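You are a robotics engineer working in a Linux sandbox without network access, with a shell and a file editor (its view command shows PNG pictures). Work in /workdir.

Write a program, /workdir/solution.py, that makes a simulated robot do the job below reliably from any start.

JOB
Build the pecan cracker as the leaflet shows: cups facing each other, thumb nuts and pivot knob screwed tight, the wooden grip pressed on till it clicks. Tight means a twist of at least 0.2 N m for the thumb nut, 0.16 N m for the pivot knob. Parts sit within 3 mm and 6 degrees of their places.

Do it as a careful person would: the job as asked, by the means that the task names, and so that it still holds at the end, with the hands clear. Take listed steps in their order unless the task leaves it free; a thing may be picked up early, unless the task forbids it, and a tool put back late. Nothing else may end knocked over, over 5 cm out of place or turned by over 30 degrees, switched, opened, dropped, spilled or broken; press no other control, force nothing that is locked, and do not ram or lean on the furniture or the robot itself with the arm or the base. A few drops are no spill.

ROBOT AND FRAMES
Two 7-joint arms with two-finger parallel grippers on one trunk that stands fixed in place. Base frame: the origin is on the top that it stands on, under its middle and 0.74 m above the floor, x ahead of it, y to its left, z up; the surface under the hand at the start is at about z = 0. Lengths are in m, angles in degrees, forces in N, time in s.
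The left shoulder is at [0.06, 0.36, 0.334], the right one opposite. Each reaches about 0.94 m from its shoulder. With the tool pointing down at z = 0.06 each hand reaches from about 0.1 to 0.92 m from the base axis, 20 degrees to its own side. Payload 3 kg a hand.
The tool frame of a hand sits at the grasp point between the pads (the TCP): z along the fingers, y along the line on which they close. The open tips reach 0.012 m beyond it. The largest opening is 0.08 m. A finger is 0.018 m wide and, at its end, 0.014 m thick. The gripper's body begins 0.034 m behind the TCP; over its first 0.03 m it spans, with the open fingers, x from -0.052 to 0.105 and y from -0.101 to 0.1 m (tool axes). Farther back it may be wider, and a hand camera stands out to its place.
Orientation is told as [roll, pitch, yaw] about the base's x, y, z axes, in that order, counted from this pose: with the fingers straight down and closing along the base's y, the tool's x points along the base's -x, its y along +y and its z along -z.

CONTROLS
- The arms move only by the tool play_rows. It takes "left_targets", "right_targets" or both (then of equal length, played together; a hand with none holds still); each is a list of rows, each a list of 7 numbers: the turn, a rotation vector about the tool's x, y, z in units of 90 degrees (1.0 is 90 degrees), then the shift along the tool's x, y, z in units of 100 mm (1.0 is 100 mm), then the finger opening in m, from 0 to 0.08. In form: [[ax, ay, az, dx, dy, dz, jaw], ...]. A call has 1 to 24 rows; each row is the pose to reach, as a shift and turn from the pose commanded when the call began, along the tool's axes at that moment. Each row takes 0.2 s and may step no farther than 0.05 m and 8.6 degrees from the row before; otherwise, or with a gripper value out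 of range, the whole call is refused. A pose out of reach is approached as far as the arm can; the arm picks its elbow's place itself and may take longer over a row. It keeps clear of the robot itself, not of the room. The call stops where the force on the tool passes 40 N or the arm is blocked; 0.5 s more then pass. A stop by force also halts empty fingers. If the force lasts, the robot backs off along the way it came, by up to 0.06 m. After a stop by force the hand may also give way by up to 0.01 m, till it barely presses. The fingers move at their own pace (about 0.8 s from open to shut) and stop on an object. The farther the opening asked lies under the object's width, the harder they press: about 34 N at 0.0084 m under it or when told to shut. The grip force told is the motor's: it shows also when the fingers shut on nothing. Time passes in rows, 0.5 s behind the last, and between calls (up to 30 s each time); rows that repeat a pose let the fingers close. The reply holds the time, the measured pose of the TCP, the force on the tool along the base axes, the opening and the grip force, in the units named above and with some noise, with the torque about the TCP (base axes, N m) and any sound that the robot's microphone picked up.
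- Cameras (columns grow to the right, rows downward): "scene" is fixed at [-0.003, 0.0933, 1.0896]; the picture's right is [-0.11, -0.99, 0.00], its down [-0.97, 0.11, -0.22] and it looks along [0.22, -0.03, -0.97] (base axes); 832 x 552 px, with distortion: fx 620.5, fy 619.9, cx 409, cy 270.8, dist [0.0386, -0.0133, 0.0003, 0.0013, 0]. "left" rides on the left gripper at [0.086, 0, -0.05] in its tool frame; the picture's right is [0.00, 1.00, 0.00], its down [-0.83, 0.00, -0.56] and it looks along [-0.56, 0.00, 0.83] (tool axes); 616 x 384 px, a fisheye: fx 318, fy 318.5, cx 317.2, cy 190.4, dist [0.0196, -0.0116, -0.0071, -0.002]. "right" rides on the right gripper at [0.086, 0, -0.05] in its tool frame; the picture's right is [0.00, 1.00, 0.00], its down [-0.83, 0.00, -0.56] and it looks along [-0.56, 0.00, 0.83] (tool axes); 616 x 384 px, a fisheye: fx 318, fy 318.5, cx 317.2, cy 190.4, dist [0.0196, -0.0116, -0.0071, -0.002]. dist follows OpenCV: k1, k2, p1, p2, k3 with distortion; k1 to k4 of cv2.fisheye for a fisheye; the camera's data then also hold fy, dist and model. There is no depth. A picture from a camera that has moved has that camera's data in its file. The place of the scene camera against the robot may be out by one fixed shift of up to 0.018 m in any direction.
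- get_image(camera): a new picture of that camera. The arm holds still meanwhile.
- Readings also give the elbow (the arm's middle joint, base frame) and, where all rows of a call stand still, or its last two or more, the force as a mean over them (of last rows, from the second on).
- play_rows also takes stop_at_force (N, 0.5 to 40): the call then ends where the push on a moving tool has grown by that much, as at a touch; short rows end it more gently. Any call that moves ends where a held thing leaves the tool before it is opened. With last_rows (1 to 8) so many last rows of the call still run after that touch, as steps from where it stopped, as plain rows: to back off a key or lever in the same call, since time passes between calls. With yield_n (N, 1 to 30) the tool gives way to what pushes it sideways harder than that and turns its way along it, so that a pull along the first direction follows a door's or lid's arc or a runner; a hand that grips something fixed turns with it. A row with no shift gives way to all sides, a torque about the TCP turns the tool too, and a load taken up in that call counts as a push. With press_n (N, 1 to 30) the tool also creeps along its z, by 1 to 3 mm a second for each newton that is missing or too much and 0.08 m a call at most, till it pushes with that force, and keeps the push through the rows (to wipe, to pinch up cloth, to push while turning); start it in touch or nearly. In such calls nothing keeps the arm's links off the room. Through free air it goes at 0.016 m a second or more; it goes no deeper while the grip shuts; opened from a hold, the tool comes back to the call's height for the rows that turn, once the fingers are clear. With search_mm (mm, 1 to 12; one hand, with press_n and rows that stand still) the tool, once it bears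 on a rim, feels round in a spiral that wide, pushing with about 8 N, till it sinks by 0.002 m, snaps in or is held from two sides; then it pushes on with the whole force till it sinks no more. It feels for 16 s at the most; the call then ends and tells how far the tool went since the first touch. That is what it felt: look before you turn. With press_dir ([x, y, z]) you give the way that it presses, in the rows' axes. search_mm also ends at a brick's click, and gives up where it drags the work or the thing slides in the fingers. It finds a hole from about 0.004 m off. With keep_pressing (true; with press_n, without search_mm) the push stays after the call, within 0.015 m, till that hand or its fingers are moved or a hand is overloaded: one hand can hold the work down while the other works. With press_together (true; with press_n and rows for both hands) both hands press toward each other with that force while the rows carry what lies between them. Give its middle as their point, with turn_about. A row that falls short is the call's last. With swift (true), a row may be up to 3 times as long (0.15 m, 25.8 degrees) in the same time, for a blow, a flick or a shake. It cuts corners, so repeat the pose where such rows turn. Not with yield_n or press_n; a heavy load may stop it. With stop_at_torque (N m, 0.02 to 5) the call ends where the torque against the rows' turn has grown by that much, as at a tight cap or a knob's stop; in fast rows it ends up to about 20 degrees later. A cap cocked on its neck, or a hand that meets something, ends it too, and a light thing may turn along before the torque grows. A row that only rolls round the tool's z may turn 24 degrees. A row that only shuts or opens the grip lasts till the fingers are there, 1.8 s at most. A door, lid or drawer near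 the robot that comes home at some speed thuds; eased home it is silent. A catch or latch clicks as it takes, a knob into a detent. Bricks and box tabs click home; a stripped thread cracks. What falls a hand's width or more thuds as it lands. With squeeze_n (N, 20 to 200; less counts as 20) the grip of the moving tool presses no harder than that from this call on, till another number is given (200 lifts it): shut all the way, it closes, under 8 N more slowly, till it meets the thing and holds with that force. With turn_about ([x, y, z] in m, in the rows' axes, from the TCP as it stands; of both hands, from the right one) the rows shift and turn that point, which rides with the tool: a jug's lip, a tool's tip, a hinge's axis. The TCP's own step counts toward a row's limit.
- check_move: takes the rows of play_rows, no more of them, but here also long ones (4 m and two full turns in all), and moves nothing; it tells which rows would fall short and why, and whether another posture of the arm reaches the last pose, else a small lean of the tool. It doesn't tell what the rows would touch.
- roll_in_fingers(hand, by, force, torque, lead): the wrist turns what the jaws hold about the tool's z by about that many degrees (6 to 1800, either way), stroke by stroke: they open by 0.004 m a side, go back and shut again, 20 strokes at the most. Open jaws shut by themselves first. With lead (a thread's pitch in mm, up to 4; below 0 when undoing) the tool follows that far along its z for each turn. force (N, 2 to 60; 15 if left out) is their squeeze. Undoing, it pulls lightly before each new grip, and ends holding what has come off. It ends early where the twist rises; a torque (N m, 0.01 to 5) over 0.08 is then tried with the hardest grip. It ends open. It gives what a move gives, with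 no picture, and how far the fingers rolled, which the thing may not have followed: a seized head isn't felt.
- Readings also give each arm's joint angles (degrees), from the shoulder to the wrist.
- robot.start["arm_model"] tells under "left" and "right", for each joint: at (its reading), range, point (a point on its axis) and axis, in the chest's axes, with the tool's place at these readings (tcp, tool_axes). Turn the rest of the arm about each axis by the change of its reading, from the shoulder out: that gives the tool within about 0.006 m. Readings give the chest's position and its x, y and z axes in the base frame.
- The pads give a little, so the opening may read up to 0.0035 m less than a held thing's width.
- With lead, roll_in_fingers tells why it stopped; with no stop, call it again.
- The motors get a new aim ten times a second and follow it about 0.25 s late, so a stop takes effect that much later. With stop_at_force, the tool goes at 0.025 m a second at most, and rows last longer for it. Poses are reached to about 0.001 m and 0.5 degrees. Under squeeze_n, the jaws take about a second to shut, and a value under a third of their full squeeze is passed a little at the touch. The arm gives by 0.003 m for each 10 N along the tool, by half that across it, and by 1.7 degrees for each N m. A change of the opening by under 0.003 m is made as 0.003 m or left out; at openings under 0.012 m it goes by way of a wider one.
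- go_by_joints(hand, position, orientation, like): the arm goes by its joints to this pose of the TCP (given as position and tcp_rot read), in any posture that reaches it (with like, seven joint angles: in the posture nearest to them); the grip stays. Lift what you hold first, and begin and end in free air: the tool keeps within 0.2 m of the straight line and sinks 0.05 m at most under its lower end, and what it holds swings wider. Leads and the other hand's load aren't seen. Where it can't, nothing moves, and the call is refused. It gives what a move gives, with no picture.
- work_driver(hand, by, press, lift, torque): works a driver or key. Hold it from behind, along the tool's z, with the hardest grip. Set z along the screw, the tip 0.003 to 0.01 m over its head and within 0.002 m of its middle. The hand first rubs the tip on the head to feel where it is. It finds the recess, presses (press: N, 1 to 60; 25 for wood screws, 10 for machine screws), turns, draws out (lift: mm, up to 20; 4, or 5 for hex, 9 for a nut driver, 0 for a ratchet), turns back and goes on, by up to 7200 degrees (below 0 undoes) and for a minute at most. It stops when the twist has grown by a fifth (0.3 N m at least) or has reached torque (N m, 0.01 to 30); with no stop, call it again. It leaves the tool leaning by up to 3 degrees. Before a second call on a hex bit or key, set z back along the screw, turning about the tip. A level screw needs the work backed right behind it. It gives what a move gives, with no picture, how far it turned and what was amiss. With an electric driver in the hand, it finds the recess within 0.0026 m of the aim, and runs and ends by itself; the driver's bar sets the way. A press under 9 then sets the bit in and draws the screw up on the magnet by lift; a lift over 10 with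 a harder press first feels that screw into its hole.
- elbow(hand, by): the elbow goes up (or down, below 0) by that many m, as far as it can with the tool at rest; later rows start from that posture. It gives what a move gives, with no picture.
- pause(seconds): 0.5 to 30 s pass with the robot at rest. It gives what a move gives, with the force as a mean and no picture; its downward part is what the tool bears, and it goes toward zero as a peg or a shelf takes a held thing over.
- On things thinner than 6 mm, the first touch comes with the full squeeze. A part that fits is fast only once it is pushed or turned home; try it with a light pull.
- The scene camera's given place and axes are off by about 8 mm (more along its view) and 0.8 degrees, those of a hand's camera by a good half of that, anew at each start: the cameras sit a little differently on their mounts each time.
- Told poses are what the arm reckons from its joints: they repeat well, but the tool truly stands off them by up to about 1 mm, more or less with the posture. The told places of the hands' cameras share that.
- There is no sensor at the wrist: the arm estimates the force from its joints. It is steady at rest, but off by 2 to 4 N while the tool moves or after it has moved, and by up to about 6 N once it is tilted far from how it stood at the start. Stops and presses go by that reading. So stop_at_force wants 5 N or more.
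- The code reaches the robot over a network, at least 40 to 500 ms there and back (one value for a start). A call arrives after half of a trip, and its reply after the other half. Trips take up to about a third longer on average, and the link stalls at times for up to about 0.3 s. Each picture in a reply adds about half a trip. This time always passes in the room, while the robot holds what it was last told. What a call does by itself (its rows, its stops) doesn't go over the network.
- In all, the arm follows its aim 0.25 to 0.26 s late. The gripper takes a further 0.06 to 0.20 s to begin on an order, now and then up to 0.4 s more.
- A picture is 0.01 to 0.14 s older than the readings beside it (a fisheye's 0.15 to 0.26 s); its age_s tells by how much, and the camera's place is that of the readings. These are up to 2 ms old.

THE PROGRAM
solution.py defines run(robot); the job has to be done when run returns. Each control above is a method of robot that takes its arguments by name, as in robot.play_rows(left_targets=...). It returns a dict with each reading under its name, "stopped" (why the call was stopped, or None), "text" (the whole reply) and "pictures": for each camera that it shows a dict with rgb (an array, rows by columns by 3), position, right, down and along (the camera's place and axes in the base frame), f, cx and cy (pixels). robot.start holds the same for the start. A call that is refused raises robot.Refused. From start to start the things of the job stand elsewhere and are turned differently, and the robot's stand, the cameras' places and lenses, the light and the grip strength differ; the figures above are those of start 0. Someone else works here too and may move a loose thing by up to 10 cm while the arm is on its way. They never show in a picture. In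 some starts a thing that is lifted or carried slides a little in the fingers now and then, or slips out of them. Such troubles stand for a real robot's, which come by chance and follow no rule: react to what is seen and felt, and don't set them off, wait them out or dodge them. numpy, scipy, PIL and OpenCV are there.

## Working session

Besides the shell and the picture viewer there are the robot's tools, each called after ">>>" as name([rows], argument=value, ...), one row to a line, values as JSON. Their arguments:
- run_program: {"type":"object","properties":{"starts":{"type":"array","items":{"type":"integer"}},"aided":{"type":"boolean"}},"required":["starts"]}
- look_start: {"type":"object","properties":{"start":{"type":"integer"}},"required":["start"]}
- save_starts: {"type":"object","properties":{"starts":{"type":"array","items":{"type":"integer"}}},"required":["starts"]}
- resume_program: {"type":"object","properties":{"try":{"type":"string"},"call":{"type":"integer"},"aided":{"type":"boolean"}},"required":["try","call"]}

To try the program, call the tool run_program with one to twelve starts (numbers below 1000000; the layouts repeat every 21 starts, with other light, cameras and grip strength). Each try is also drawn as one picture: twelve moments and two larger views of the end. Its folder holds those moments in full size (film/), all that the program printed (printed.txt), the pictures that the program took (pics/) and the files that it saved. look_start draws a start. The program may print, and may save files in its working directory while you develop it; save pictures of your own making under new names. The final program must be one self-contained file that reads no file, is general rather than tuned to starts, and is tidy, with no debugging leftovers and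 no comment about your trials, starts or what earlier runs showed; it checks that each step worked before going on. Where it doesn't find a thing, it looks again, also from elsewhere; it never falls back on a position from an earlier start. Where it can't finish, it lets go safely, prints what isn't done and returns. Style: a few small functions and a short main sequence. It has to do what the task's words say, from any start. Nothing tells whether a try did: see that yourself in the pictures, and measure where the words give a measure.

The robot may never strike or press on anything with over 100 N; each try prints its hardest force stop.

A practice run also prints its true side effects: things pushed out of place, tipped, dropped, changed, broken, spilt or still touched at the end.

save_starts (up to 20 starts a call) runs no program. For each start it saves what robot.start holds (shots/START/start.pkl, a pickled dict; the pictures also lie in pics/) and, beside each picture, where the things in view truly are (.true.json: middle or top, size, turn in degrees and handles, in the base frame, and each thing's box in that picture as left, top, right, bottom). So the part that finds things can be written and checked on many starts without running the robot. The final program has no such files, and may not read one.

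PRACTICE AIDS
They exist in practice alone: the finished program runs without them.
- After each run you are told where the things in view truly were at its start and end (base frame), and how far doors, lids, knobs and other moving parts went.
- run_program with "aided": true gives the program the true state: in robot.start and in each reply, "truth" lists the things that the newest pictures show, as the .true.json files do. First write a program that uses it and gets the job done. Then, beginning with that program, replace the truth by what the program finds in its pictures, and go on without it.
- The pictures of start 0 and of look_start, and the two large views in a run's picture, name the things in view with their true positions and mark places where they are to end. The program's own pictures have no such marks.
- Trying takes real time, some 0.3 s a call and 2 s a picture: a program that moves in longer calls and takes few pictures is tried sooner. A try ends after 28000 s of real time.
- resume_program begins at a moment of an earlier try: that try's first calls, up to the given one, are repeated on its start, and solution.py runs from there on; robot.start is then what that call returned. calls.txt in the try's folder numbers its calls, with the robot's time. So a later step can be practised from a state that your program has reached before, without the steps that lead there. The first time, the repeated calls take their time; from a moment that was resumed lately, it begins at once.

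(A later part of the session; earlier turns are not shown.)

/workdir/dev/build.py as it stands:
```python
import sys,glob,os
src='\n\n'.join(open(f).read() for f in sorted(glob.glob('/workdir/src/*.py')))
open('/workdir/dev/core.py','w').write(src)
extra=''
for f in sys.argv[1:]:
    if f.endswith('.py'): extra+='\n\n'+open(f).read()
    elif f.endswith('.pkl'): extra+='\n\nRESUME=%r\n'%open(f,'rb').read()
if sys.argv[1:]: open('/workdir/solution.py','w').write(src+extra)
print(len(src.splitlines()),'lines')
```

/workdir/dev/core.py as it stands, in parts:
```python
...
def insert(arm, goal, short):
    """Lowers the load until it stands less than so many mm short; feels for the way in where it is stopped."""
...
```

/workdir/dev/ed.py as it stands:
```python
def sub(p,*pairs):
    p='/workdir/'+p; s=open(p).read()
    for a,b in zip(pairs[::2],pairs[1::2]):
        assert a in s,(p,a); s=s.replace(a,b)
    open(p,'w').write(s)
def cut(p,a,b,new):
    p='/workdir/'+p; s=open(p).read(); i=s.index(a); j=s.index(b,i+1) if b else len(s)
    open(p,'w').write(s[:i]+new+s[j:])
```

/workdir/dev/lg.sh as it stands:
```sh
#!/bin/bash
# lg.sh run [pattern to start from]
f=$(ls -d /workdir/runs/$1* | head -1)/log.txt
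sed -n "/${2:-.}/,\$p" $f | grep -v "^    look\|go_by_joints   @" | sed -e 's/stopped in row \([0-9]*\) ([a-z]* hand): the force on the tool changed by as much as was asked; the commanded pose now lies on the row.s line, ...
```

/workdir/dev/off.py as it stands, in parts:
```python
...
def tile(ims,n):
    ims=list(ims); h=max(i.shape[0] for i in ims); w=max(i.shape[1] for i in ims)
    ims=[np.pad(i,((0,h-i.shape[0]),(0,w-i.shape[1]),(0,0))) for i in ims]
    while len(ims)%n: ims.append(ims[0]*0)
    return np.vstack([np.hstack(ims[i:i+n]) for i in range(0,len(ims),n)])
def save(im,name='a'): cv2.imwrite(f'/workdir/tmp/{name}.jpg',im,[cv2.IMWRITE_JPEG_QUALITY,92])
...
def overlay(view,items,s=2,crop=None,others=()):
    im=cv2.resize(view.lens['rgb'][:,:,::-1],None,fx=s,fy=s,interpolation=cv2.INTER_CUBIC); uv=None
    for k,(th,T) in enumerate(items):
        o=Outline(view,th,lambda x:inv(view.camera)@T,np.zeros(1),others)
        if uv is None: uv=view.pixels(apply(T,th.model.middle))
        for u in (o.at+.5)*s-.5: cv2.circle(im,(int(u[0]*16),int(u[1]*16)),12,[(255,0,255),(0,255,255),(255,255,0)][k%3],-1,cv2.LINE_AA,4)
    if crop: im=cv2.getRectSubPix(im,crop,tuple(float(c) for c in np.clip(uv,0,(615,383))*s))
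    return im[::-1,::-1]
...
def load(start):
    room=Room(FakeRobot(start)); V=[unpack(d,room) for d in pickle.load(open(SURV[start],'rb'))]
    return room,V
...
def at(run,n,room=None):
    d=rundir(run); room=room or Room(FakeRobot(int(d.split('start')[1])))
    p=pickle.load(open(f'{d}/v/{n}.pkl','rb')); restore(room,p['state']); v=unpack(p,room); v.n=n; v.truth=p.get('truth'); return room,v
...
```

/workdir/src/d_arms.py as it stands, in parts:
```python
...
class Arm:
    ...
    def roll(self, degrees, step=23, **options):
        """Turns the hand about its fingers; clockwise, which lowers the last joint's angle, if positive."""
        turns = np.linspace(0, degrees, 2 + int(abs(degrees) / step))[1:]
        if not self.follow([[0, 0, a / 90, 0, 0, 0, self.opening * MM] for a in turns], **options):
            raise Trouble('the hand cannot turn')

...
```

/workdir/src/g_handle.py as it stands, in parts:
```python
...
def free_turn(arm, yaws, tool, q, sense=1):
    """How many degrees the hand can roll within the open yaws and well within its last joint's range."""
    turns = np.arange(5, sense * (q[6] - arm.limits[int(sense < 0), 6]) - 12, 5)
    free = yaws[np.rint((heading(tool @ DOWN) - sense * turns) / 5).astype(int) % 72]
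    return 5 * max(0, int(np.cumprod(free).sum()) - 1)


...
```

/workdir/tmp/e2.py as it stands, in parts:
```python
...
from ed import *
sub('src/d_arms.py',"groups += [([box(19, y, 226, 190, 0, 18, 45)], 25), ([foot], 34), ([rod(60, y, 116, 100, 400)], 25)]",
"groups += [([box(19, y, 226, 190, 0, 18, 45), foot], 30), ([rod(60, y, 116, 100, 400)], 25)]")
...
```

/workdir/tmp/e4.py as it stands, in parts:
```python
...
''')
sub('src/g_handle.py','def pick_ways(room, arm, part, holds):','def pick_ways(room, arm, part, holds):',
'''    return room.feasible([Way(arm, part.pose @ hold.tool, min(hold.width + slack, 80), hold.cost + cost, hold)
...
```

```bash
cd /workdir && W=700 N=40 bash dev/lg.sh 026_start15 '^# 3[0-9][0-9] screw\|^# 2[89][0-9] screw'
```

```text
# 350 screw right
 > 351 654s r 12x[0 0 0] {'press_n': 4} @ [341.1 136.5 79.3] [-1.2, 0.4, -89.6] w24.8 F [-3.2, -0.8, -0.2] T 0.02 [105, 38, -44, 120, 44, 40, 120] right hand out of reach, approached as far as the arm can: row 4 (row 4: the arm would meet the robot's body; short by 0.0 m and 6.0 degrees) | stopped in row 5 (right hand): the force on the tool passed its limit at 59 N (the readings are from after the stop); the commanded pose is now the measured one
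!! TROUBLE in screw right : the hand cannot turn
!! TROUBLE in install thumb nut : the hand cannot turn
# 351 recover thumb nut
 > 352 656s r 8x[ 0.2 -0.6 -30.7] {'stop_at_force': 12} @ [341.1 136.5 79.4] [-1.3, 0.4, -89.6] w24.8 F [-2.0, 1.2, -0.2] T -0.03 [107, 40, -46, 119, 47, 42, 119] TOUCH
# 352 let_go right
 > 353 657s r 1x[0. 0. 0.] @ [342.5 137. 79.5] [-1.3, 0.4, -89.5] w32.9 F [-1.0, 1.5, 0.1] T 0.0 
 > 354 658s r 1x[-0. 0. 0.] @ [342.4 137. 79.6] [-1.3, 0.4, -89.5] w32.9 F [-1.0, 1.5, 0.1] T 0.0 
 > 355 660s r 8x[ 0.2 -0.7 -30.4] {'stop_at_force': 12} @ [341.7 136.9 109.4] [-1.3, 0.4, -89.5] w32.9 F [-1.4, 0.9, -0.4] T -0.08 
# 355 measure thumb nut
 fit base [358, 362] (1.5, 1.5, 0.7) -> 0.57 moved [-0.2 -0.6 -0.4] [0. 0. 0.2]
 fit thumb nut [358, 362] (1, 1, 0.5) -> 0.77 moved [ 0.5 0.3 -0.1] [ 0. -0. -0.]
 fit thumb nut [358, 362] 3 -> 0.78 moved [ 0.9 0.2 -0.6] [ 0.9 -1.1 -0. ]
 MEASURED thumb nut 6.4 mm 1.4 deg [-0.2 -0.5 6.4] [ 1.2 -0.6 -148.6] | TRUE [ 0.1 -0.8 6. ] yaw -145 tilt 0
# 362 install thumb nut
 direct_ways thumb nut 90 [('r', 0.2, 44), ('r', 0.2, 44), ('r', 0.2, 44)] 2.1s
# 362 pick thumb nut
 > 364 682s r 1x[0. 0. 0.] @ [341.9 136.3 145.1] [0.2, -1.2, 165.6] w44.1 F [0.5, 0.1, 1.9] T -0.02 
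 fit thumb nut [366] (4, 4, 0.5) -> 0.74 moved [-0.1 -0.2 -0.1] [-0. -0. 0.]
 merit thumb nut 0.74
 > 367 685s r 2x[-0.4 0. 8. ] sf @ [341. 137.2 137. ] [0.2, -1.2, 165.1] w44.1 F [-0.7, 0.8, 2.7] T 0.05 
 > 368 688s r 15x[ 1.7 0.5 56.8] sf @ [341.6 135.9 79.8] [0.3, -1.6, 165.5] w44.1 F [0.0, 2.1, 1.7] T 0.21 
 fit thumb nut [366, 370] (1.5, 1.5, 0.5) -> 0.76 moved [-0.3 0.1 -0.4] [-0. -0. 0.]
 merit thumb nut 0.72
 > 371 691s r 1x[-0.6 -0.4 0.1] sf @ [340.7 136.1 80. ] [0.3, -1.6, 165.5] w44.1 F [-0.4, 1.8, 1.0] T 0.22 
 > 372 692s r 1x[0. 0. 0.] @ [340.6 137. 80.2] [0.1, -1.1, 165.5] w24.5 F [-3.2, 3.8, 1.0] T 0.19 
 fit thumb nut [374] (0.3, 0.5, 0.2) -> 0.62 moved [0. 0.1 0. ] [-0. 0. -0.]
# 374 centre right
 > 375 695s r 1x[ 0.7 0.2 -0. ] sf @ [340.6 137. 80.2] [0.1, -1.1, 165.5] w24.5 F [-3.2, 4.9, 0.7] T 0.18 
# 375 screw right
 > 376 697s r 4x[0 0 0] {'press_n': 4} @ [341.3 137.4 79.9] [1.1, 0.1, 80.3] w24.5 F [-1.9, 6.6, 0.8] T -0.05 
 > 377 699s r 1x[0. 0. 0.] @ [341.4 137.3 79.9] [1.1, 0.1, 80.3] w32.5 F [-2.2, 0.6, 0.6] T -0.06 
 > 378 701s r 6x[0 0 0] @ [341.1 136.3 78.5] [-0.6, -1.4, -149.1] w32.5 F [-1.7, 1.9, 1.8] T 0.04 
 > 379 702s r 1x[0.5 0.2 4.6] {'stop_at_force': 15} @ [341.6 135.8 73.8] [-0.1, 0.0, -149.6] w32.5 F [-1.4, 3.0, 2.9] T 0.2 
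 > 380 703s r 1x[-0. 0. 0.] @ [341.1 136.8 74.3] [-0.1, 0.1, -149.5] w24.8 F [-1.9, 4.7, 1.7] T 0.22 
 > 381 704s r 3x[0 0 0] @ [341. 136.9 74.2] [-0.3, 0.0, 160.6] w24.8 F [-0.9, 4.6, 2.2] T 0.06 
 > 382 706s r 1x[-0. 0. 0.] @ [341.8 135.7 74.3] [-0.3, 0.0, 160.5] w31.8 F [-0.9, 1.6, 2.0] T 0.08 
 > 383 709s r 9x[0 0 0] @ [340.8 136.7 74.2] [-0.1, -0.2, -46.0] w31.8 F [0.6, 0.5, 2.8] T 0.07 [-9, 82, 80, 116, -88, 78, -209] right hand out of reach, approached as far as the arm can: row 8 (row 8: joint 7 at its end (1 is at the shoulder); short by 0.0 m and 24.0 degrees)
!! TROUBLE in screw right : the hand cannot turn
```

```bash
cd /workdir && grep -h "passed its limit\|out of reach, app" runs/026*/log.txt | cut -c1-700 | head -12; python3 -c "
import pickle,glob
s=pickle.load(open(sorted(glob.glob('runs/026_start15/v/state*.pkl'))[0],'rb'))['start']
print(s['arm_model']['right']['range'],s['arm_model']['left']['range'])"
```

```text
    > 112 223s r play_rows 3x[  8.5  -3.4 -50.9]  @ [122.5 134.7 188.3] [0.1, -0.1, 24.9] w48.6 F [1.0, 1.6, -0.6] T 0.01 [36, 6, 47, 137, -7, 39, 63] right hand out of reach, approached as far as the arm can: row 3 (row 3: the arm would meet the other arm; short by 0.012 m and 0.0 degrees)
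    > 351 654s r play_rows 12x[0 0 0] {'press_n': 4} @ [341.1 136.5  79.3] [-1.2, 0.4, -89.6] w24.8 F [-3.2, -0.8, -0.2] T 0.02 [105, 38, -44, 120, 44, 40, 120] right hand out of reach, approached as far as the arm can: row 4 (row 4: the arm would meet the robot's body; short by 0.0 m and 6.0 degrees) | stopped in row 5 (right hand): the force on the tool passed its limit at 59 N (the readings are from after the stop); the commanded pose is now the measured one
    > 383 709s r play_rows 9x[0 0 0]  @ [340.8 136.7  74.2] [-0.1, -0.2, -46.0] w31.8 F [0.6, 0.5, 2.8] T 0.07 [-9, 82, 80, 116, -88, 78, -209] right hand out of reach, approached as far as the arm can: row 8 (row 8: joint 7 at its end (1 is at the shoulder); short by 0.0 m and 24.0 degrees)
    > 503 947s r play_rows 12x[0 0 0] {'press_n': 4} @ [367.8  16.5  85.5] [-1.3, 0.6, -86.1] w24.5 F [-2.4, 2.1, 0.6] T 0.08 [79, 19, -26, 139, 22, 26, 120] stopped in row 4 (right hand): the force on the tool passed its limit at 40 N (the readings are from after the stop); the commanded pose is now the measured one
    > 1008 1838s l play_rows 10x[-0.1 -0.4  9.7] {'stop_at_force': 34} @ [228.9 -77.9  83.5] [2.0, 0.3, -90.9] w26.9 F [1.9, 1.2, -0.5] T -0.01 [66, 15, 2, 143, -7, 21, -16] stopped in row 5 (left hand): the force on the tool passed its limit at 41 N (the readings are from after the stop); the commanded pose is now the measured one
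    > 341 559s r play_rows 12x[0 0 0] {'press_n': 4} @ [293.7 235.   80.3] [-1.1, 0.7, -73.7] w24.6 F [-0.9, 2.0, -3.7] T 0.08 [101, 43, -36, 104, 37, 44, 119] right hand out of reach, approached as far as the arm can: row 4 (row 4: the arm would meet the robot's body; short by 0.0 m and 20.0 degrees)
    > 342 560s r play_rows 8x[  0.4  -0.6 -29.7] {'stop_at_force': 12} @ [293.7 235.   80.3] [-1.0, 0.7, -73.7] w24.5 F [1.3, 6.2, -8.9] T 0.08 [101, 43, -36, 105, 37, 44, 119] right hand out of reach, approached as far as the arm can: row 2 (row 2: the arm would meet the other arm; short by 0.006 m and 0.0 degrees)
    > 343 561s r play_rows 8x[  0.4  -0.5 -29.7] {'stop_at_force': 12} @ [293.7 235.   80.3] [-0.9, 0.7, -73.7] w24.5 F [1.5, 6.3, -9.1] T 0.1 [101, 43, -36, 105, 37, 44, 119] right hand out of reach, approached as far as the arm can: row 1 (row 1: the arm would meet the other arm; short by 0.004 m and 0.0 degrees)
    > 390 655s r play_rows 14x[0 0 0]  @ [303.3 238.4  75. ] [0.0, -0.1, -74.4] w24.6 F [-1.4, 2.1, 0.3] T 0.06 [103, 46, -39, 102, 40, 46, 118] right hand out of reach, approached as far as the arm can: row 1 (row 1: the arm would meet the other arm; short by 0.0 m and 17.0 degrees)
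    > 393 658s r play_rows 9x[ -0.1   0.  -35.1] {'stop_at_force': 12} @ [303.2 238.6  76.9] [0.0, -0.1, -74.4] w32.6 F [2.7, 0.3, -1.3] T 0.01 [104, 46, -39, 103, 40, 46, 119] right hand out of reach, approached as far as the arm can: row 2 (row 2: the arm would meet the other arm; short by 0.005 m and 0.0 degrees)
    > 382 735s r play_rows 12x[0 0 0] {'press_n': 4} @ [ 419.  -251.9   79.3] [-0.8, 0.1, -113.0] w24.6 F [-0.5, -0.2, -1.3] T -0.07 [43, 7, -23, 160, 13, 15, 120] stopped in row 3 (right hand): the force on the tool passed its limit at 60 N (the readings are from after the stop); the commanded pose is now the measured one
    > 788 1576s r play_rows 2x[18.9 22.3  1.7]  @ [ 519.3 -493.4   83.3] [4.1, -9.2, -92.2] w33.0 F [-2.7, -1.3, 0.8] T 0.03 [-11, 34, 2, 109, 162, -33, -84] right hand out of reach, approached as far as the arm can: row 2 (row 2: joint 5, 6 at its end (1 is at the shoulder); short by 0.005 m and 1.0 degrees)
[[-164.0, 164.0], [-99.0, 99.0], [-164.0, 164.0], [6.0, 174.0], [-164.0, 164.0], [-33.0, 179.0], [-209.0, 119.0]] [[-164.0, 164.0], [-99.0, 99.0], [-164.0, 164.0], [6.0, 174.0], [-164.0, 164.0], [-33.0, 179.0], [-209.0, 119.0]]
```

```bash
cd /workdir && python3 -c "
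import pickle,glob,numpy as np
s=pickle.load(open(sorted(glob.glob('runs/026_start15/v/state*.pkl'))[0],'rb'))['start']
for a in ('left','right'): print(np.array(s['arm_model'][a]['axis'])[6], s['arm_model'][a]['tool_axes'],s['arm_model'][a]['at'])"; ls -a; grep -n "go_by_joints" runs/026_start15/log.txt | sed -n '38,46p' | cut -c1-220; W=300 N=24 bash dev/lg.sh 026_start15 '^# 277 install'
```

```text
[1.4e-03 9.0e-04 1.0e+00] [[-1.0, -0.0015, 0.0014], [-0.0015, 1.0, -0.0009], [-0.0014, -0.0009, -1.0]] [5.9, 6.33, 3.09, 109.68, -0.31, 64.06, 9.19]
[ 3.e-04 -1.e-04 -1.e+00] [[-1.0, -0.0005, -0.0003], [-0.0005, 1.0, -0.0001], [0.0003, -0.0001, -1.0]] [4.39, -16.81, 5.65, 144.99, 2.07, 51.74, 8.49]
.
..
dev
pics
runs
shots
solution.py
src
start0
tmp
108:    > 95 199s r go_by_joints   @ [ 495.2 -168.5  299.8] [0.2, 0.2, 8.5] w8.0 F [2.1, -0.6, -0.6] T -0.09 [22, -10, 1, 135, 1, 55, 15] 
109:    > 96 201s r go_by_joints   @ [201.1 132.7  83.8] [0.0, 0.0, 24.9] w8.0 F [0.2, 1.1, 2.4] T 0.05 [37, 25, 34, 133, -29, 29, 70] 
110:    > 97 202s r go_by_joints   @ [161.2 132.2  83.4] [-0.1, -0.1, 24.7] w8.0 F [-0.2, 0.5, 1.6] T 0.16 [41, 24, 34, 135, -29, 28, 74] 
111:    > 98 204s r go_by_joints   @ [122.2 132.9  82.6] [0.0, 0.0, 24.8] w8.0 F [-0.5, 1.9, 2.2] T -0.03 [44, 23, 35, 136, -29, 27, 79] 
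127:  REFUSED 110 go_by_joints it found no way there; nothing moved
130:    > 113 225s r go_by_joints   @ [150.4 107.  187.7] [0.1, -0.1, 24.9] w48.6 F [-0.3, 1.8, 1.2] T -0.09 [33, 1, 46, 142, -2, 37, 55] 
131:    > 114 226s r go_by_joints   @ [178.7  77.5 188.4] [0.1, -0.1, 24.9] w48.6 F [0.6, 1.1, -0.3] T 0.01 [31, -3, 44, 146, 4, 37, 47] 
132:    > 115 231s r go_by_joints   @ [324.8  87.2 159.5] [0.0, 0.0, 178.8] w48.6 F [-2.2, 1.5, 1.4] T -0.12 [56, 11, 3, 133, -1, 36, -119] 
133:    > 116 232s r go_by_joints   @ [325.   87.3 119.4] [0.0, 0.0, 178.8] w48.6 F [0.3, 1.7, 0.1] T 0.02 [56, 16, 4, 134, -2, 30, -118] 
# 277 install thumb nut
 direct_ways thumb nut 0 [] 0.2s
 rough_ways thumb nut 0 [] 10.0s
 direct_ways thumb nut 0 [] 0.4s
 blocker thumb nut shell guard
 rough_ways shell guard 28 [('r', 1.7, 31), ('r', 1.8, 32), ('r', 1.9, 32)] 2.0s
# 277 pick shell guard
 > 279 524s r 1x[-0. -0. 0.] @ [278.9 327.9 123.9] [0.0, -15.0, 151.7] w31.8 F [-0.6, 1.7, -0.6] T 0.12 
 fit shell guard [281] (4, 4, 0.5) -> 0.83 moved [-0.1 0.3 0.3] [-0. -0. -0.]
 merit shell guard 0.67
 > 282 527s r 2x[ 1.4 -0.3 7.7] sf @ [278.4 328.5 115.5] [0.0, -15.0, 151.7] w31.8 F [-0.2, 0.7, 1.0] T 0.06 
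 > 283 531s r 15x[14.6 -0.1 54.5] sf @ [278.3 329.1 59.3] [0.0, -15.0, 151.7] w31.8 F [-0.3, 1.7, 2.1] T 0.1 
 fit shell guard [281, 285] (1.5, 1.5, 0.5) -> 0.79 moved [ 0.1 -0.1 0.3] [-0. 0. 0.]
 merit shell guard 0.74
 > 286 533s r 1x[0.5 0.5 0.1] sf @ [279. 328.1 59.6] [-0.1, -15.0, 151.8] w31.8 F [0.2, 2.1, 1.8] T 0.05 
 > 287 534s r 1x[0. 0. 0.] @ [279. 327.9 59.3] [0.0, -15.0, 151.7] w11.9 F [-0.2, 1.9, 1.9] T 0.04 
 fit shell guard [289] (0.3, 0.5, 0.2) -> 0.78 moved [ 0.1 0.6 -0.1] [ 0.1 0. -0. ]
 > 290 538s r 4x[-16.8 0. -62.8] @ [278.9 327.6 123.9] [0.0, -15.0, 151.7] w11.9 F [-0.7, 1.4, 2.1] T 0.0 
# 290 set_aside right
 spare_ways right 8 [('r', 0.5, 22), ('r', 0.6, 22), ('r', 0.6, 22)] 3.4s
# 293 check_hold right
 fit shell guard [293] (0.2, 0.2, 0.2) -> 0.70 moved [-0.1 -0.2 0.1] [ 0.3 -0.2 -0. ]
 fit shell guard [293] (3, 0.4, 3) -> 0.69 moved [-0.4 -0.3 0.6] [ 0.2 -0.1 -0.1]
 fit shell guard [293] (3, 0.4, 3) -> 0.69 moved [-0.6 -0.4 0.8] [ 0.1 -0.1 -0.2]
```

```bash
cd /workdir && grep -h "joint 7 at its end" runs/02[1-6]*/log.txt | cut -c1-330 | head; echo; grep -B1 -A8 "screw right" runs/021*/log.txt | head -40 | cut -c1-260
```

```text
    > 350 664s l play_rows 14x[0 0 0]  @ [351.7 153.1  74.7] [0.1, 0.0, 62.0] w24.6 F [-11.3, -1.5, 1.6] T -0.07 [-64, 70, 80, 155, -90, 68, -208] left hand out of reach, approached as far as the arm can: row 6 (row 6: joint 7 at its end (1 is at the shoulder); short by 0.0 m and 21.0 degrees)
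    > 355 671s l play_rows 14x[0 0 0]  @ [351.6 153.   74. ] [0.4, 0.3, 62.2] w25.3 F [-13.4, 0.3, 0.8] T -0.09 [-64, 70, 80, 155, -90, 68, -208] left hand out of reach, approached as far as the arm can: row 6 (row 6: joint 7 at its end (1 is at the shoulder); short by 0.0 m and 21.0 degrees)
    > 360 679s l play_rows 14x[0 0 0]  @ [351.8 153.3  74.1] [0.2, -0.1, 61.8] w24.6 F [-11.6, 0.8, -0.3] T -0.08 [-64, 73, 80, 155, -92, 71, -209] left hand out of reach, approached as far as the arm can: row 6 (row 6: joint 7 at its end (1 is at the shoulder); short by 0.001 m and 21.0 degrees)
    > 365 686s l play_rows 14x[0 0 0]  @ [351.6 153.1  74.2] [0.0, 0.1, 62.0] w25.0 F [-9.4, 2.3, 1.3] T -0.03 [-64, 70, 80, 155, -90, 67, -208] left hand out of reach, approached as far as the arm can: row 6 (row 6: joint 7 at its end (1 is at the shoulder); short by 0.0 m and 21.0 degrees)
    > 370 693s l play_rows 14x[0 0 0]  @ [351.7 153.3  73.7] [0.2, 0.2, 61.9] w25.0 F [-12.0, 1.8, -0.1] T 0.0 [-64, 68, 80, 155, -90, 66, -209] left hand out of reach, approached as far as the arm can: row 6 (row 6: joint 7 at its end (1 is at the shoulder); short by 0.0 m and 21.0 degrees)
    > 375 701s l play_rows 14x[0 0 0]  @ [351.9 153.2  73.4] [0.2, 0.1, 61.5] w24.6 F [-12.8, 0.3, -0.2] T -0.02 [-64, 69, 80, 155, -90, 67, -209] left hand out of reach, approached as far as the arm can: row 6 (row 6: joint 7 at its end (1 is at the shoulder); short by 0.0 m and 21.0 degrees)
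    > 380 708s l play_rows 14x[0 0 0]  @ [351.7 153.   73.8] [0.0, 0.0, 61.9] w25.3 F [-9.9, 1.3, 0.9] T -0.01 [-64, 68, 80, 155, -90, 66, -208] left hand out of reach, approached as far as the arm can: row 6 (row 6: joint 7 at its end (1 is at the shoulder); short by 0.0 m and 21.0 degrees)
    > 385 715s l play_rows 14x[0 0 0]  @ [351.7 153.1  73.4] [0.2, 0.2, 61.7] w25.0 F [-12.0, 1.9, 0.3] T -0.04 [-63, 67, 79, 155, -89, 65, -209] left hand out of reach, approached as far as the arm can: row 6 (row 6: joint 7 at its end (1 is at the shoulder); short by 0.0 m and 21.0 degrees)
    > 390 723s l play_rows 14x[0 0 0]  @ [351.6 152.4  73.7] [0.1, 0.3, 62.0] w24.6 F [-12.3, -1.4, -0.3] T 0.04 [-64, 71, 80, 155, -91, 68, -208] left hand out of reach, approached as far as the arm can: row 6 (row 6: joint 7 at its end (1 is at the shoulder); short by 0.0 m and 21.0 degrees)
    > 404 747s l play_rows 14x[0 0 0]  @ [352.6 153.9  73.6] [0.2, -0.1, 61.6] w25.3 F [-6.9, 2.8, -0.5] T -0.03 [-64, 71, 80, 155, -91, 69, -209] left hand out of reach, approached as far as the arm can: row 6 (row 6: joint 7 at its end (1 is at the shoulder); short by 0.0 m and 21.0 degrees)
```

```bash
cd /workdir && python3 - <<'E'
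import sys; sys.path.insert(0,'dev')
from ed import sub
sub('src/g_handle.py',"""    turns = np.arange(5, sense * (q[6] - arm.limits[int(sense < 0), 6]) - 12, 5)
""","""    ends = (arm.limits[:, 6] - q[6]) * sense * np.sign(arm.axes[6] @ arm.home[:3, 2])
    turns = np.arange(5, ends.max() - 12, 5)
""")
sub('src/d_arms.py','''"""Turns the hand about its fingers; clockwise, which lowers the last joint's angle, if positive."""''','''"""Turns the hand about its fingers, clockwise if positive."""''')
E
W=330 N=75 bash dev/lg.sh 026_start8 '^# 70 install'
```

```text
# 70 install shell pan
 direct_ways shell pan 12 [('r', 2.3, 68), ('l', 3.3, 68), ('l', 3.6, 59)] 0.2s
 direct_ways shell pan 12 [('r', 2.3, 68), ('l', 3.3, 68), ('l', 3.6, 59)] 0.2s
# 70 pick shell pan
 > 72 163s r 1x[0. 0. 0.] @ [371.6 119.8 83.5] [0.1, 0.1, 91.0] w68.0 F [-0.6, -0.3, 0.9] T -0.05 
 fit shell pan [74] (4, 4, 0.5) -> 0.87 moved [-1.2 0.3 -0.2] [ 0. -0. -0.1]
 merit shell pan 0.87
 > 75 167s r 3x[-1. 1.4 8.1] sf @ [370.7 120.6 75.3] [0.1, 0.1, 91.0] w68.0 F [0.4, 0.3, -0.4] T 0.18 
 > 76 171s r 15x[-0.3 0.4 56.9] sf @ [370.6 121.3 18.8] [0.0, -0.3, 91.0] w68.0 F [0.4, 0.5, 0.8] T 0.25 
 fit shell pan [74, 78] (1.5, 1.5, 0.5) -> 0.84 moved [-0.4 0.4 -0.4] [ 0. -0. 0.4]
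 merit shell pan 0.80
 > 79 174s r 1x[-0.1 0.9 0.6] sf @ [369.3 121.5 18.7] [-0.4, 0.3, 91.5] w68.0 F [-0.2, 0.3, 1.2] T 0.18 
 > 80 175s r 1x[ 0.4 -0.4 0.7] sf @ [369.5 121.4 17.3] [0.1, 0.1, 91.5] w68.0 F [0.0, 0.7, 1.1] T 0.22 
 > 81 176s r 1x[ 0.3 -0.2 -0.7] sf @ [369.7 121.2 18.6] [0.0, -0.3, 91.1] w68.0 F [-0.6, 0.9, 1.1] T 0.22 
 > 82 178s r 1x[-0. 0. 0.] @ [370.2 120.7 18. ] [0.0, -0.1, 91.2] w48.9 F [-0.8, -0.1, 1.1] T 0.2 
 fit shell pan [84] (0.3, 0.5, 0.2) -> 0.79 moved [ 0.1 0.2 -0. ] [0. 0. 0.]
 > 85 181s r 4x[ -0.1 0. -65. ] @ [369.3 119.9 82.9] [0.0, -0.1, 91.2] w48.9 F [0.6, -0.4, 0.4] T -0.04 
# 85 aim right
# 89 check_hold right
 fit shell pan [89] (0.2, 0.2, 0.2) -> 0.70 moved [-0.1 0.2 0.1] [-0. 0.2 0.1]
 fit shell pan [89] (3, 0.4, 3) -> 0.84 moved [-2.7 -0. 3.2] [-0.1 -0.1 0.5]
 fit shell pan [89] (3, 0.4, 3) -> 0.85 moved [-2.8 -0.1 2.5] [-0.1 -1.2 0.6]
 fit shell pan [89] (6, 0.4, 6) -> 0.86 moved [-3.5 0.2 3.2] [-0. -2. 0.8]
 fit base [89] (1.5, 1.5, 0.7) -> 0.67 moved [-0.6 0.3 0.1] [ 0. 0. -0.2]
 > 90 191s r 8x[ 3.6 0.7 22.5] sf @ [ 353.2 -107. 58.3] [0.1, -0.1, -1.4] w48.9 F [0.2, -1.4, 1.4] T -0.03 
 > 91 192s r 1x[ 0.2 -0.5 0.5] sf @ [ 352.9 -107.9 57.1] [-0.5, 0.0, -0.9] w48.9 F [0.2, -2.1, 0.8] T -0.14 
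 > 92 193s r 1x[-0. 0.4 -0.7] sf @ [ 353.2 -108.1 58.1] [0.2, 0.3, -1.4] w48.9 F [0.0, -1.3, 0.4] T -0.06 
 > 93 194s r 1x[0.3 0.6 0.3] sf @ [ 352. -106.9 57.9] [0.1, -0.2, -0.8] w48.9 F [-0.2, -1.7, 0.3] T 0.12 
# 95 check_hold right
 fit shell pan [95] (0.2, 0.2, 0.2) -> 0.84 moved [-0.2 -0.2 -0.2] [ 0. -0. 0.]
 fit shell pan [95] (3, 0.4, 3) -> 0.85 moved [-0.2 -0.4 -0.3] [ 0. -0.1 0.2]
 fit shell pan [95] (3, 0.4, 3) -> 0.87 moved [-0.9 -0. 0.6] [-0. -1. 0.3]
 fit shell pan [95] (6, 0.4, 6) -> 0.87 moved [-0.9 -0. 0.6] [-0. -1. 0.3]
 fit base [89, 95] (1.5, 1.5, 0.7) -> 0.65 moved [ 0.1 -0.1 0. ] [ 0. 0. -0.1]
 > 96 198s r 1x[-0.8 -0.4 2.3] sf @ [ 353.2 -106.9 55.5] [-0.3, 0.0, -1.3] w48.9 F [0.3, -0.8, 0.3] T 0.05 
 > 97 199s r 1x[ 0.3 -0.5 -0.1] sf @ [ 352.9 -108.2 55.4] [-0.3, 0.0, -1.3] w48.9 F [0.3, -0.3, 0.3] T 0.03 
 > 98 200s r 1x[ 0. 0.8 -0.2] sf @ [ 353.4 -107.2 55.4] [0.2, -0.2, -1.3] w48.9 F [-0.1, -0.9, 0.2] T -0.08 
 > 99 201s r 1x[ 0.5 -0.2 -0.2] sf @ [ 352.5 -106.9 56.4] [0.3, 0.3, -1.3] w48.9 F [0.5, -0.1, 0.2] T -0.2 
# 99 insert right
 > 100 203s r 5x[-0.1 -0.1 9.8] sf @ [ 352.5 -106.3 49.9] [0.3, 0.3, -1.3] w48.9 F [-0.7, -0.1, 1.7] T -0.1 [42, 14, 0, 157, 3, 10, 40] TOUCH
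 > 101 208s r 20x[0. 0. 0.] {'press_n': 6} @ [ 352.7 -107.8 46.8] [0.1, 0.8, -1.1] w48.9 F [0.9, -0.6, 4.3] T 0.09 
# 101 centre right
 > 102 209s r 1x[-0.2 0.4 -0. ] sf @ [ 352.8 -107.2 47. ] [0.0, 0.3, -1.1] w48.9 F [0.6, -1.1, 5.2] T 0.04 
# 102 let_go right
 > 103 211s r 1x[0. 0. 0.] @ [ 352.6 -107.4 46.8] [-0.1, 0.4, -1.1] w56.7 F [1.4, -0.1, 0.5] T -0.08 
 > 104 213s r 5x[ 0.2 -0.1 -35. ] @ [ 352.3 -107.2 80.9] [-0.2, -0.1, -1.1] w56.7 F [0.5, 1.5, 0.8] T 0.03 
# 104 measure shell pan
 fit base [107, 110] (1.5, 1.5, 0.7) -> 0.66 moved [ 0.5 -0.4 0. ] [0. 0. 0.1]
 fit shell pan [107, 110] (1, 1, 0.5) -> 0.85 moved [-2.7 0.6 -0.2] [-0. 0.1 -0.9]
 fit shell pan [107, 110] 3 -> 0.90 moved [-3.6 0.4 2.2] [-4.9 2.3 -0.3]
 MEASURED shell pan 4.4 mm 5.5 deg [-0.3 -4.5 0.6] [-2.4 -4.9 -0.1] | TRUE [ 0.2 -3.9 2.2] yaw 0 tilt 3
!! TROUBLE in install shell pan : it is not down in its seat
# 110 recover shell pan
# 110 measure shell pan
 fit base [113, 116] (1.5, 1.5, 0.7) -> 0.66 moved [ 0. 0.2 -0.2] [0. 0. 0.1]
 fit shell pan [113, 116] (1, 1, 0.5) -> 0.83 moved [-0.5 0.5 -0. ] [-0. -0. -0.2]
 fit shell pan [113, 116] 3 -> 0.92 moved [-0.6 0.3 2. ] [3.5 1.2 0.5]
 MEASURED shell pan 5.6 mm 4.0 deg [-0.8 -5.2 2.8] [-3.7 -1.5 0.4] | TRUE [ 0.2 -3.9 2.2] yaw 0 tilt 3
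# 116 install shell pan
 direct_ways shell pan 8 [('l', 3.9, 59), ('r', 5.2, 59), ('l', 5.9, 59)] 0.3s
 direct_ways shell pan 8 [('l', 3.9, 59), ('r', 5.2, 59), ('l', 5.9, 59)] 0.3s
# 116 pick shell pan
 > 119 239s l 1x[0. 0. 0.] @ [ 316.9 -105.4 114.1] [1.4, -4.0, 178.8] w59.1 F [-0.7, -0.9, -0.3] T 0.05 
 fit shell pan [121] (4, 4, 0.5) -> 0.92 moved [ 0.7 -0.8 -0.2] [ 0. -0. -0.2]
 merit shell pan 0.92
 > 122 242s l 2x[1. 0.6 7.8] sf @ [ 316.8 -106.1 106.8] [1.5, -3.5, 178.8] w59.1 F [-1.9, -0.9, -0.4] T 0.09 
 > 123 246s l 15x[ 4. -1.4 57.4] sf @ [ 317.2 -105.5 48.8] [1.3, -4.0, 178.8] w59.1 F [-0.9, 0.3, 0.6] T 0.21 
 fit shell pan [121, 125] (1.5, 1.5, 0.5) -> 0.87 moved [-0.1 -0.1 0.1] [-0. -0. -0.1]
 merit shell pan 0.81
 > 126 249s l 1x[ 0. 0.7 -0.2] sf @ [ 317.2 -107. 49.1] [1.4, -3.6, 178.4] w59.1 F [-1.2, -0.2, 0.5] T 0.06 
 > 127 250s l 1x[ 0. -0.7 -0.2] sf @ [ 317.5 -105.8 49. ] [1.4, -3.7, 178.5] w59.1 F [-1.5, -0.2, 0.1] T 0.1 
 > 128 252s l 1x[0. 0. 0.] @ [ 317.3 -106.7 49.4] [1.6, -3.6, 178.6] w48.9 F [-2.0, -3.4, 0.7] T -0.12 
 fit shell pan [130] (0.3, 0.5, 0.2) -> 0.82 moved [-0.3 -0.3 -0.2] [ 0. 0.2 -0.3]
 > 131 256s l 4x[ -4.1 1.8 -64.8] @ [ 317.4 -105.9 114.5] [1.5, -3.7, 178.9] w48.9 F [-1.0, -0.3, -2.8] T -0.11 
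# 131 aim left
```

```bash
cd /workdir && cat dev/rel.py; python3 dev/rel.py 026_start8 | head -20; python3 dev/rel.py 026_start19 | head -8; W=200 N=200 bash dev/lg.sh 026_start19 '^# 7[0-9] install' | grep -i "fit shell pan\|MEASURED\|^# " | head -24
```

```text
import sys; sys.path.insert(0,'/workdir/dev')
from off import *
# true pose of the load in the tool frame against the estimate
d=rundir(sys.argv[1]); room=Room(FakeRobot(int(d.split('start')[1])))
for n in sorted(int(os.path.basename(f)[:-4]) for f in glob.glob(d+'/v/[0-9]*.pkl')):
    p=pickle.load(open(f'{d}/v/{n}.pkl','rb')); restore(room,p['state']); a=room.arms[p['side']=='right']
    if not a.load or not p['truth']: continue
    est=apply(a.tool@a.held,a.load.model.middle)
    ts=[t for t in p['truth'] if NAMES[t['name']]==a.load.name]
    if not ts: continue
    t=min(ts,key=lambda t:norm(t['centre']-est)); b=[t for t in p['truth'] if t['name']=='cracker base']
    print(n,a.side[0],a.load.name,'true',apply(inv(a.tool),t['centre'])*1e3,'est',apply(inv(a.tool),est)*1e3,'tilt',t['tilt'],'| base true-est',(np.array(b[0]['centre'])-apply(room.base.pose,room.base.model.middle))*1e3 if b else '')
84 r shell pan true [19.83 -0.29 12.07] est [17.6  -0.06 12.68] tilt 0 | base true-est [-0.17 -0.72 -0.  ]
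89 r shell pan true [18.52 -0.25 12.27] est [17.71  0.11 12.64] tilt 0 | base true-est [-0.17 -0.72 -0.  ]
95 r shell pan true [19.12 -0.42 11.87] est [15.02  0.24 15.88] tilt 0 | base true-est [ 0.45 -0.98 -0.09]
130 l shell pan true [17.57 -0.48 13.31] est [17.89 -0.05 12.82] tilt 3 | base true-est [-0.18 -0.7   0.09]
135 l shell pan true [17.1  -0.28 13.  ] est [17.63 -0.44 12.58] tilt 1 | base true-est [-0.18 -0.7   0.09]
138 l shell pan true [17.1  -0.33 13.2 ] est [12.99 -0.17 15.64] tilt 1 | base true-est [-0.9  -0.12 -0.54]
167 r anvil true [-2.53  0.55 -1.99] est [-2.75  0.01 -1.87] tilt 0 | base true-est [-0.91 -0.02 -0.26]
171 r anvil true [-3.61  0.7  -2.28] est [-2.83 -0.39 -1.95] tilt 0 | base true-est [-0.91 -0.02 -0.26]
188 r anvil true [ 6.26 -1.21  9.02] est [ 5.73 -0.05  8.97] tilt 0 | base true-est [-0.91 -0.02 -0.26]
192 r anvil true [ 6.65 -0.56  8.43] est [ 5.49 -0.05  8.88] tilt 0 | base true-est [-0.91 -0.02 -0.26]
195 r anvil true [ 6.48 -0.66  8.6 ] est [ 5.37 -0.29  8.64] tilt 0 | base true-est [-0.23 -0.72  0.06]
223 l ram true [ 0.37  0.41 -1.14] est [-1.67 -0.01 -1.57] tilt 0 | base true-est [-0.21 -0.71  0.12]
227 l ram true [ 0.04 -0.04 -1.02] est [-1.79  0.28 -1.62] tilt 0 | base true-est [-0.21 -0.71  0.12]
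245 l ram true [26.22  0.03 -1.2 ] est [25.63  0.04 -1.28] tilt 0 | base true-est [-0.21 -0.71  0.12]
250 l ram true [25.7  -0.46 -1.26] est [25.52 -0.47 -1.36] tilt 0 | base true-est [-0.21 -0.71  0.12]
253 l ram true [26.31  0.08 -1.55] est [26.2   0.76 -1.6 ] tilt 0 | base true-est [-1.12 -0.24  0.02]
279 l keeper plate true [-0.15  0.15 10.1 ] est [ 1.    0.03 10.09] tilt 0 | base true-est [-0.81 -0.38 -0.06]
284 l keeper plate true [-0.71 -0.37 10.  ] est [ 0.94 -0.02 10.02] tilt 0 | base true-est [-0.81 -0.38 -0.06]
290 l keeper plate true [-0.5   0.15 10.7 ] est [ 0.65 -0.24  9.77] tilt 0 | base true-est [-0.78 -0.17 -0.4 ]
336 r thumb nut true [-0.01  0.79  7.8 ] est [-0.41 -0.01  7.58] tilt 0 | base true-est [-0.89 -0.11 -0.36]
104 l shell pan true [19.32  0.21 12.57] est [18.19  0.08 12.55] tilt 0 | base true-est [ 0.45 -0.41 -0.  ]
109 l shell pan true [18.29  0.1  13.1 ] est [18.49 -0.35 12.73] tilt 0 | base true-est [ 0.45 -0.41 -0.  ]
115 l shell pan true [18.43 -0.15 12.8 ] est [15.7   0.22 15.55] tilt 0 | base true-est [ 0.8  -0.93 -0.3 ]
148 r anvil true [-5.34  0.06  9.9 ] est [-5.45  0.04 10.34] tilt 0 | base true-est [ 0.46 -0.75 -0.04]
152 r anvil true [-5.22  0.26 10.12] est [-5.44  0.89 10.33] tilt 0 | base true-est [ 0.46 -0.75 -0.04]
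157 r anvil true [-4.76  0.14  9.59] est [-5.48  0.73  9.9 ] tilt 1 | base true-est [ 0.35 -1.43  0.02]
188 l ram true [-25.91   0.36  -1.09] est [-25.17  -0.01  -1.27] tilt 0 | base true-est [ 0.49 -0.37  0.05]
193 l ram true [-25.44   0.89  -1.39] est [-25.14  -0.26  -1.27] tilt 0 | base true-est [ 0.49 -0.37  0.05]
# 70 install shell pan
# 70 pick shell pan
 fit shell pan [78] (4, 4, 0.5) -> 0.82 moved [ 0.9 1.1 -0.6] [-0. 0. -0.4]
 fit shell pan [78, 82] (1.5, 1.5, 0.5) -> 0.46 moved [ 0.2 -0.1 -0.8] [-0. 0. -0.1]
# 82 recover shell pan
# 83 seek shell pan
# 90 install shell pan
# 90 pick shell pan
 fit shell pan [96] (4, 4, 0.5) -> 0.79 moved [-1.2 0.2 -0.1] [ 0. -0. 0.2]
 fit shell pan [96, 100] (1.5, 1.5, 0.5) -> 0.75 moved [-0.3 0.1 0.3] [-0. -0. 0.2]
 fit shell pan [104] (0.3, 0.5, 0.2) -> 0.76 moved [ 0.3 -0.4 0.2] [-0. -0. 0.]
# 105 aim left
# 109 check_hold left
 fit shell pan [109] (0.2, 0.2, 0.2) -> 0.54 moved [-0. -0.1 0.3] [ 0.1 0.1 -0.1]
 fit shell pan [109] (3, 0.4, 3) -> 0.85 moved [-2.8 0.4 2.8] [-0. -0. 0.4]
 fit shell pan [109] (3, 0.4, 3) -> 0.85 moved [-2.8 0.4 2.2] [ 0. -0.8 0.4]
 fit shell pan [109] (6, 0.4, 6) -> 0.85 moved [-2.9 0.4 2.2] [ 0. -0.8 0.4]
# 115 check_hold left
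 fit shell pan [115] (0.2, 0.2, 0.2) -> 0.81 moved [-0.1 -0.1 -0.1] [ 0.1 -0. -0. ]
 fit shell pan [115] (3, 0.4, 3) -> 0.80 moved [-0.1 -0.1 -0.1] [ 0.1 -0. -0. ]
 fit shell pan [115] (3, 0.4, 3) -> 0.80 moved [-0.1 -0.1 -0.1] [ 0.1 -0. 0. ]
 fit shell pan [115] (6, 0.4, 6) -> 0.80 moved [-0.1 -0.1 -0.1] [ 0.1 -0.1 -0. ]
# 119 insert left
# 121 centre leftException ignored on flushing sys.stdout:
BrokenPipeError: [Errno 32] Broken pipe
```

```bash
cd /workdir && cat dev/show.py dev/crop.py dev/off.py
```

```text
import sys; sys.path.insert(0,'/workdir/dev')
from off import *
# show.py run n n n ... [-p] (plain) ; overlays base, fitted, load, loose parts
run=sys.argv[1]; ims=[]; plain='-p' in sys.argv; s=1 if '-s' in sys.argv else 1.5
for n in [a for a in sys.argv[2:] if a[0]!='-']:
    room,v=at(run,n)
    items=[(t,t.pose) for t in things(room) if t.pose is not None and t is not v.arm.load and t is not room.leaflet and norm(t.middle()-v.tool[:3,3])<0.25]+v.load
    items=[] if plain else [(t,T) for t,T in items if v.shows(apply(T,t.model.points),t).any()]
    im=overlay(v,items,s,others=[room.base]+room.fitted() if room.base.pose is not None else []).copy()
    cv2.putText(im,str(n),(5,20),0,.7,(0,255,255),2); ims.append(im)
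save(tile(ims,min(len(ims),2 if s>1 else 3)))
import sys; sys.path.insert(0,'/workdir/dev')
from off import *
# crop.py [-sSCALE] run:n:partindex ... -> enlarged crops, plain and overlaid
ims=[]; s=4
for a in sys.argv[1:]:
    if a.startswith('-s'): s=float(a[2:]); continue
    run,n,k=a.split(':'); room,v=at(run,n); th=room.base if k=='b' else room.parts[int(k)]
    T=v.load[0][1] if v.load and v.load[0][0] is th else th.pose
    g=lambda im:(255*(im/255.)**.6).astype(np.uint8)
    v.lens['rgb']=g(v.lens['rgb'])
    o=overlay(v,[(th,T)],s,(520,420),room.fitted() if k=='b' else ()); 
    im=cv2.resize(v.lens['rgb'][:,:,::-1],None,fx=s,fy=s,interpolation=cv2.INTER_CUBIC); uv=v.pixels(apply(T,th.model.middle))
    p=cv2.getRectSubPix(im,(520,420),tuple(float(c) for c in np.clip(uv,0,(615,383))*s))[::-1,::-1]
    ims+=[p,o]
save(tile(ims,2 if len(ims)<5 else 4))
import sys,pickle,json,glob,time,os
sys.path.insert(0,'/workdir/dev')
from core import *
import core
np.set_printoptions(suppress=True,linewidth=200,precision=2)
class FakeRobot:
    def __init__(s,start): s.start=pickle.load(open(f'/workdir/shots/{start%21}/start.pkl','rb'))
def unpack(d,room):
    a=room.arms[d['side']=='right']; a.tool,a.q,a.width=d['tool'],d['q'],d['width']
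    L=dict(d['lens']); L['rgb']=cv2.imdecode(L.pop('png'),1); v=View(L,a); v.name=d.get('name'); return v
def tile(ims,n):
    ims=list(ims); h=max(i.shape[0] for i in ims); w=max(i.shape[1] for i in ims)
    ims=[np.pad(i,((0,h-i.shape[0]),(0,w-i.shape[1]),(0,0))) for i in ims]
    while len(ims)%n: ims.append(ims[0]*0)
    return np.vstack([np.hstack(ims[i:i+n]) for i in range(0,len(ims),n)])
def save(im,name='a'): cv2.imwrite(f'/workdir/tmp/{name}.jpg',im,[cv2.IMWRITE_JPEG_QUALITY,92])
NAMES={'cracker base':'base','shell pan':'shell pan','anvil block':'anvil','ram bar':'ram','keeper plate':'keeper plate','pivot spacer':'spacer','cracker lever':'lever','toggle link':'toggle link','shell guard':'shell guard','thumb nut':'thumb nut','pivot knob':'pivot knob','lever grip':'grip','leaflet':'leaflet'}
OFFS={'anvil':shift(-5),'ram':shift(5),'lever':shift(0,72),'grip':turn('z',180)}
def true_things(start):
    T={}
    for f in glob.glob(f'/workdir/shots/{start%21}/pics/*.true.json'):
        for t in json.load(open(f))['things']: T[t['name'],tuple(t['centre'])]=t
    return [(NAMES[t['name']],pose((*t['centre'][:2],0))@turn('z',t['yaw'])@OFFS.get(NAMES[t['name']],np.eye(4))) for t in T.values()]
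def set_truth(room,start):
    for th in (room.base,room.leaflet,*room.parts): th.pose=None; th.fitted=False
    for n,T in true_things(start):
        th=[t for t in (room.base,room.leaflet,*room.parts) if t.name==n and t.pose is None][0]; th.pose=T@th.lying
def overlay(view,items,s=2,crop=None,others=()):
    im=cv2.resize(view.lens['rgb'][:,:,::-1],None,fx=s,fy=s,interpolation=cv2.INTER_CUBIC); uv=None
    for k,(th,T) in enumerate(items):
        o=Outline(view,th,lambda x:inv(view.camera)@T,np.zeros(1),others)
        if uv is None: uv=view.pixels(apply(T,th.model.middle))
        for u in (o.at+.5)*s-.5: cv2.circle(im,(int(u[0]*16),int(u[1]*16)),12,[(255,0,255),(0,255,255),(255,255,0)][k%3],-1,cv2.LINE_AA,4)
    if crop: im=cv2.getRectSubPix(im,crop,tuple(float(c) for c in np.clip(uv,0,(615,383))*s))
    return im[::-1,::-1]
SURV={int(f.split('start')[1].split('/')[0]):f for f in sorted(glob.glob('/workdir/runs/01[01]_*/views.pkl'))}
def load(start):
    room=Room(FakeRobot(start)); V=[unpack(d,room) for d in pickle.load(open(SURV[start],'rb'))]
    return room,V
def why(tool,boxes,balls,ref=np.eye(4)):
    local=apply(inv(tool),balls[:,:3]); d=norm(np.maximum(abs(local[:,None]-boxes[0])-boxes[1],0),axis=2)-balls[:,3:]
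    i,j=np.unravel_index(d.argmin(),d.shape); return 'gap %.1f box %d at %s'%(d[i,j]*1e3,j,apply(inv(ref),balls[i,:3])*1e3)
def things(room): return [room.base,room.leaflet,*room.parts]
def restore(room,st):
    for t,d in zip(things(room),st['things']): vars(t).update(d)
    for a,d in zip(room.arms,st['arms']): vars(a).update(d); a.load=None if d['load'] is None else room.parts[d['load']]
def rundir(run): return glob.glob('/workdir/runs/%s*'%run)[0]
def at(run,n,room=None):
    d=rundir(run); room=room or Room(FakeRobot(int(d.split('start')[1])))
    p=pickle.load(open(f'{d}/v/{n}.pkl','rb')); restore(room,p['state']); v=unpack(p,room); v.n=n; v.truth=p.get('truth'); return room,v
def fmt(T): return '%s %s'%((T[:3,3]*1e3).round(1),Rotation.from_matrix(T[:3,:3]).as_euler('xyz',degrees=True).round(1))
def state_at(run,n):
    d=rundir(run); st=pickle.load(open(f'{d}/v/state{n}.pkl','rb'))
    r=FakeRobot(0); r.start=st['start']; room=Room(r); restore(room,st); return room
def which(room,arm,q):
    ob=room.obstacles(arm,parked=True); b=arm.balls(q[None])[0]; j=arm.shape[:,0]; tall=ob[ob[:,2]>.04]
    d=cdist(b[j>2,:3],tall[:,:3])-tall[:,3]-b[j>2,3:]; i,k=np.unravel_index(d.argmin(),d.shape)
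    hb=hand_boxes(40); hg=gap_to_boxes(arm.tools(q[None]),hb,ob[ob[:,3]>.03])
    return 'link gap %.0f joint %d at %s vs %s hand gap %.0f'%(d[i,k]*1e3,j[j>2][i],(b[j>2][i]*1e3).round(),(tall[k]*1e3).round(),hg[0]*1e3)
```

```bash
cd /workdir && python3 dev/build.py >/dev/null; cat > dev/t10.py <<'E'
import sys; sys.path.insert(0,'/workdir/dev')
from off import *
ims=[]
for run,n in (('026_start19',104),('026_start19',109),('026_start19',115)):
    room,v=at(run,n); a=v.arm
    if n==115: held=H
    else: H=a.held
    ims.append(cv2.resize(v.lens['rgb'][::-1,::-1,::-1],None,fx=1.4,fy=1.4,interpolation=cv2.INTER_CUBIC))
    ims.append(overlay(v,[(a.load,a.tool@a.held)],1.4).copy())
save(tile(ims,2))
E
python3 dev/t10.py
```

```text
(no output)
```

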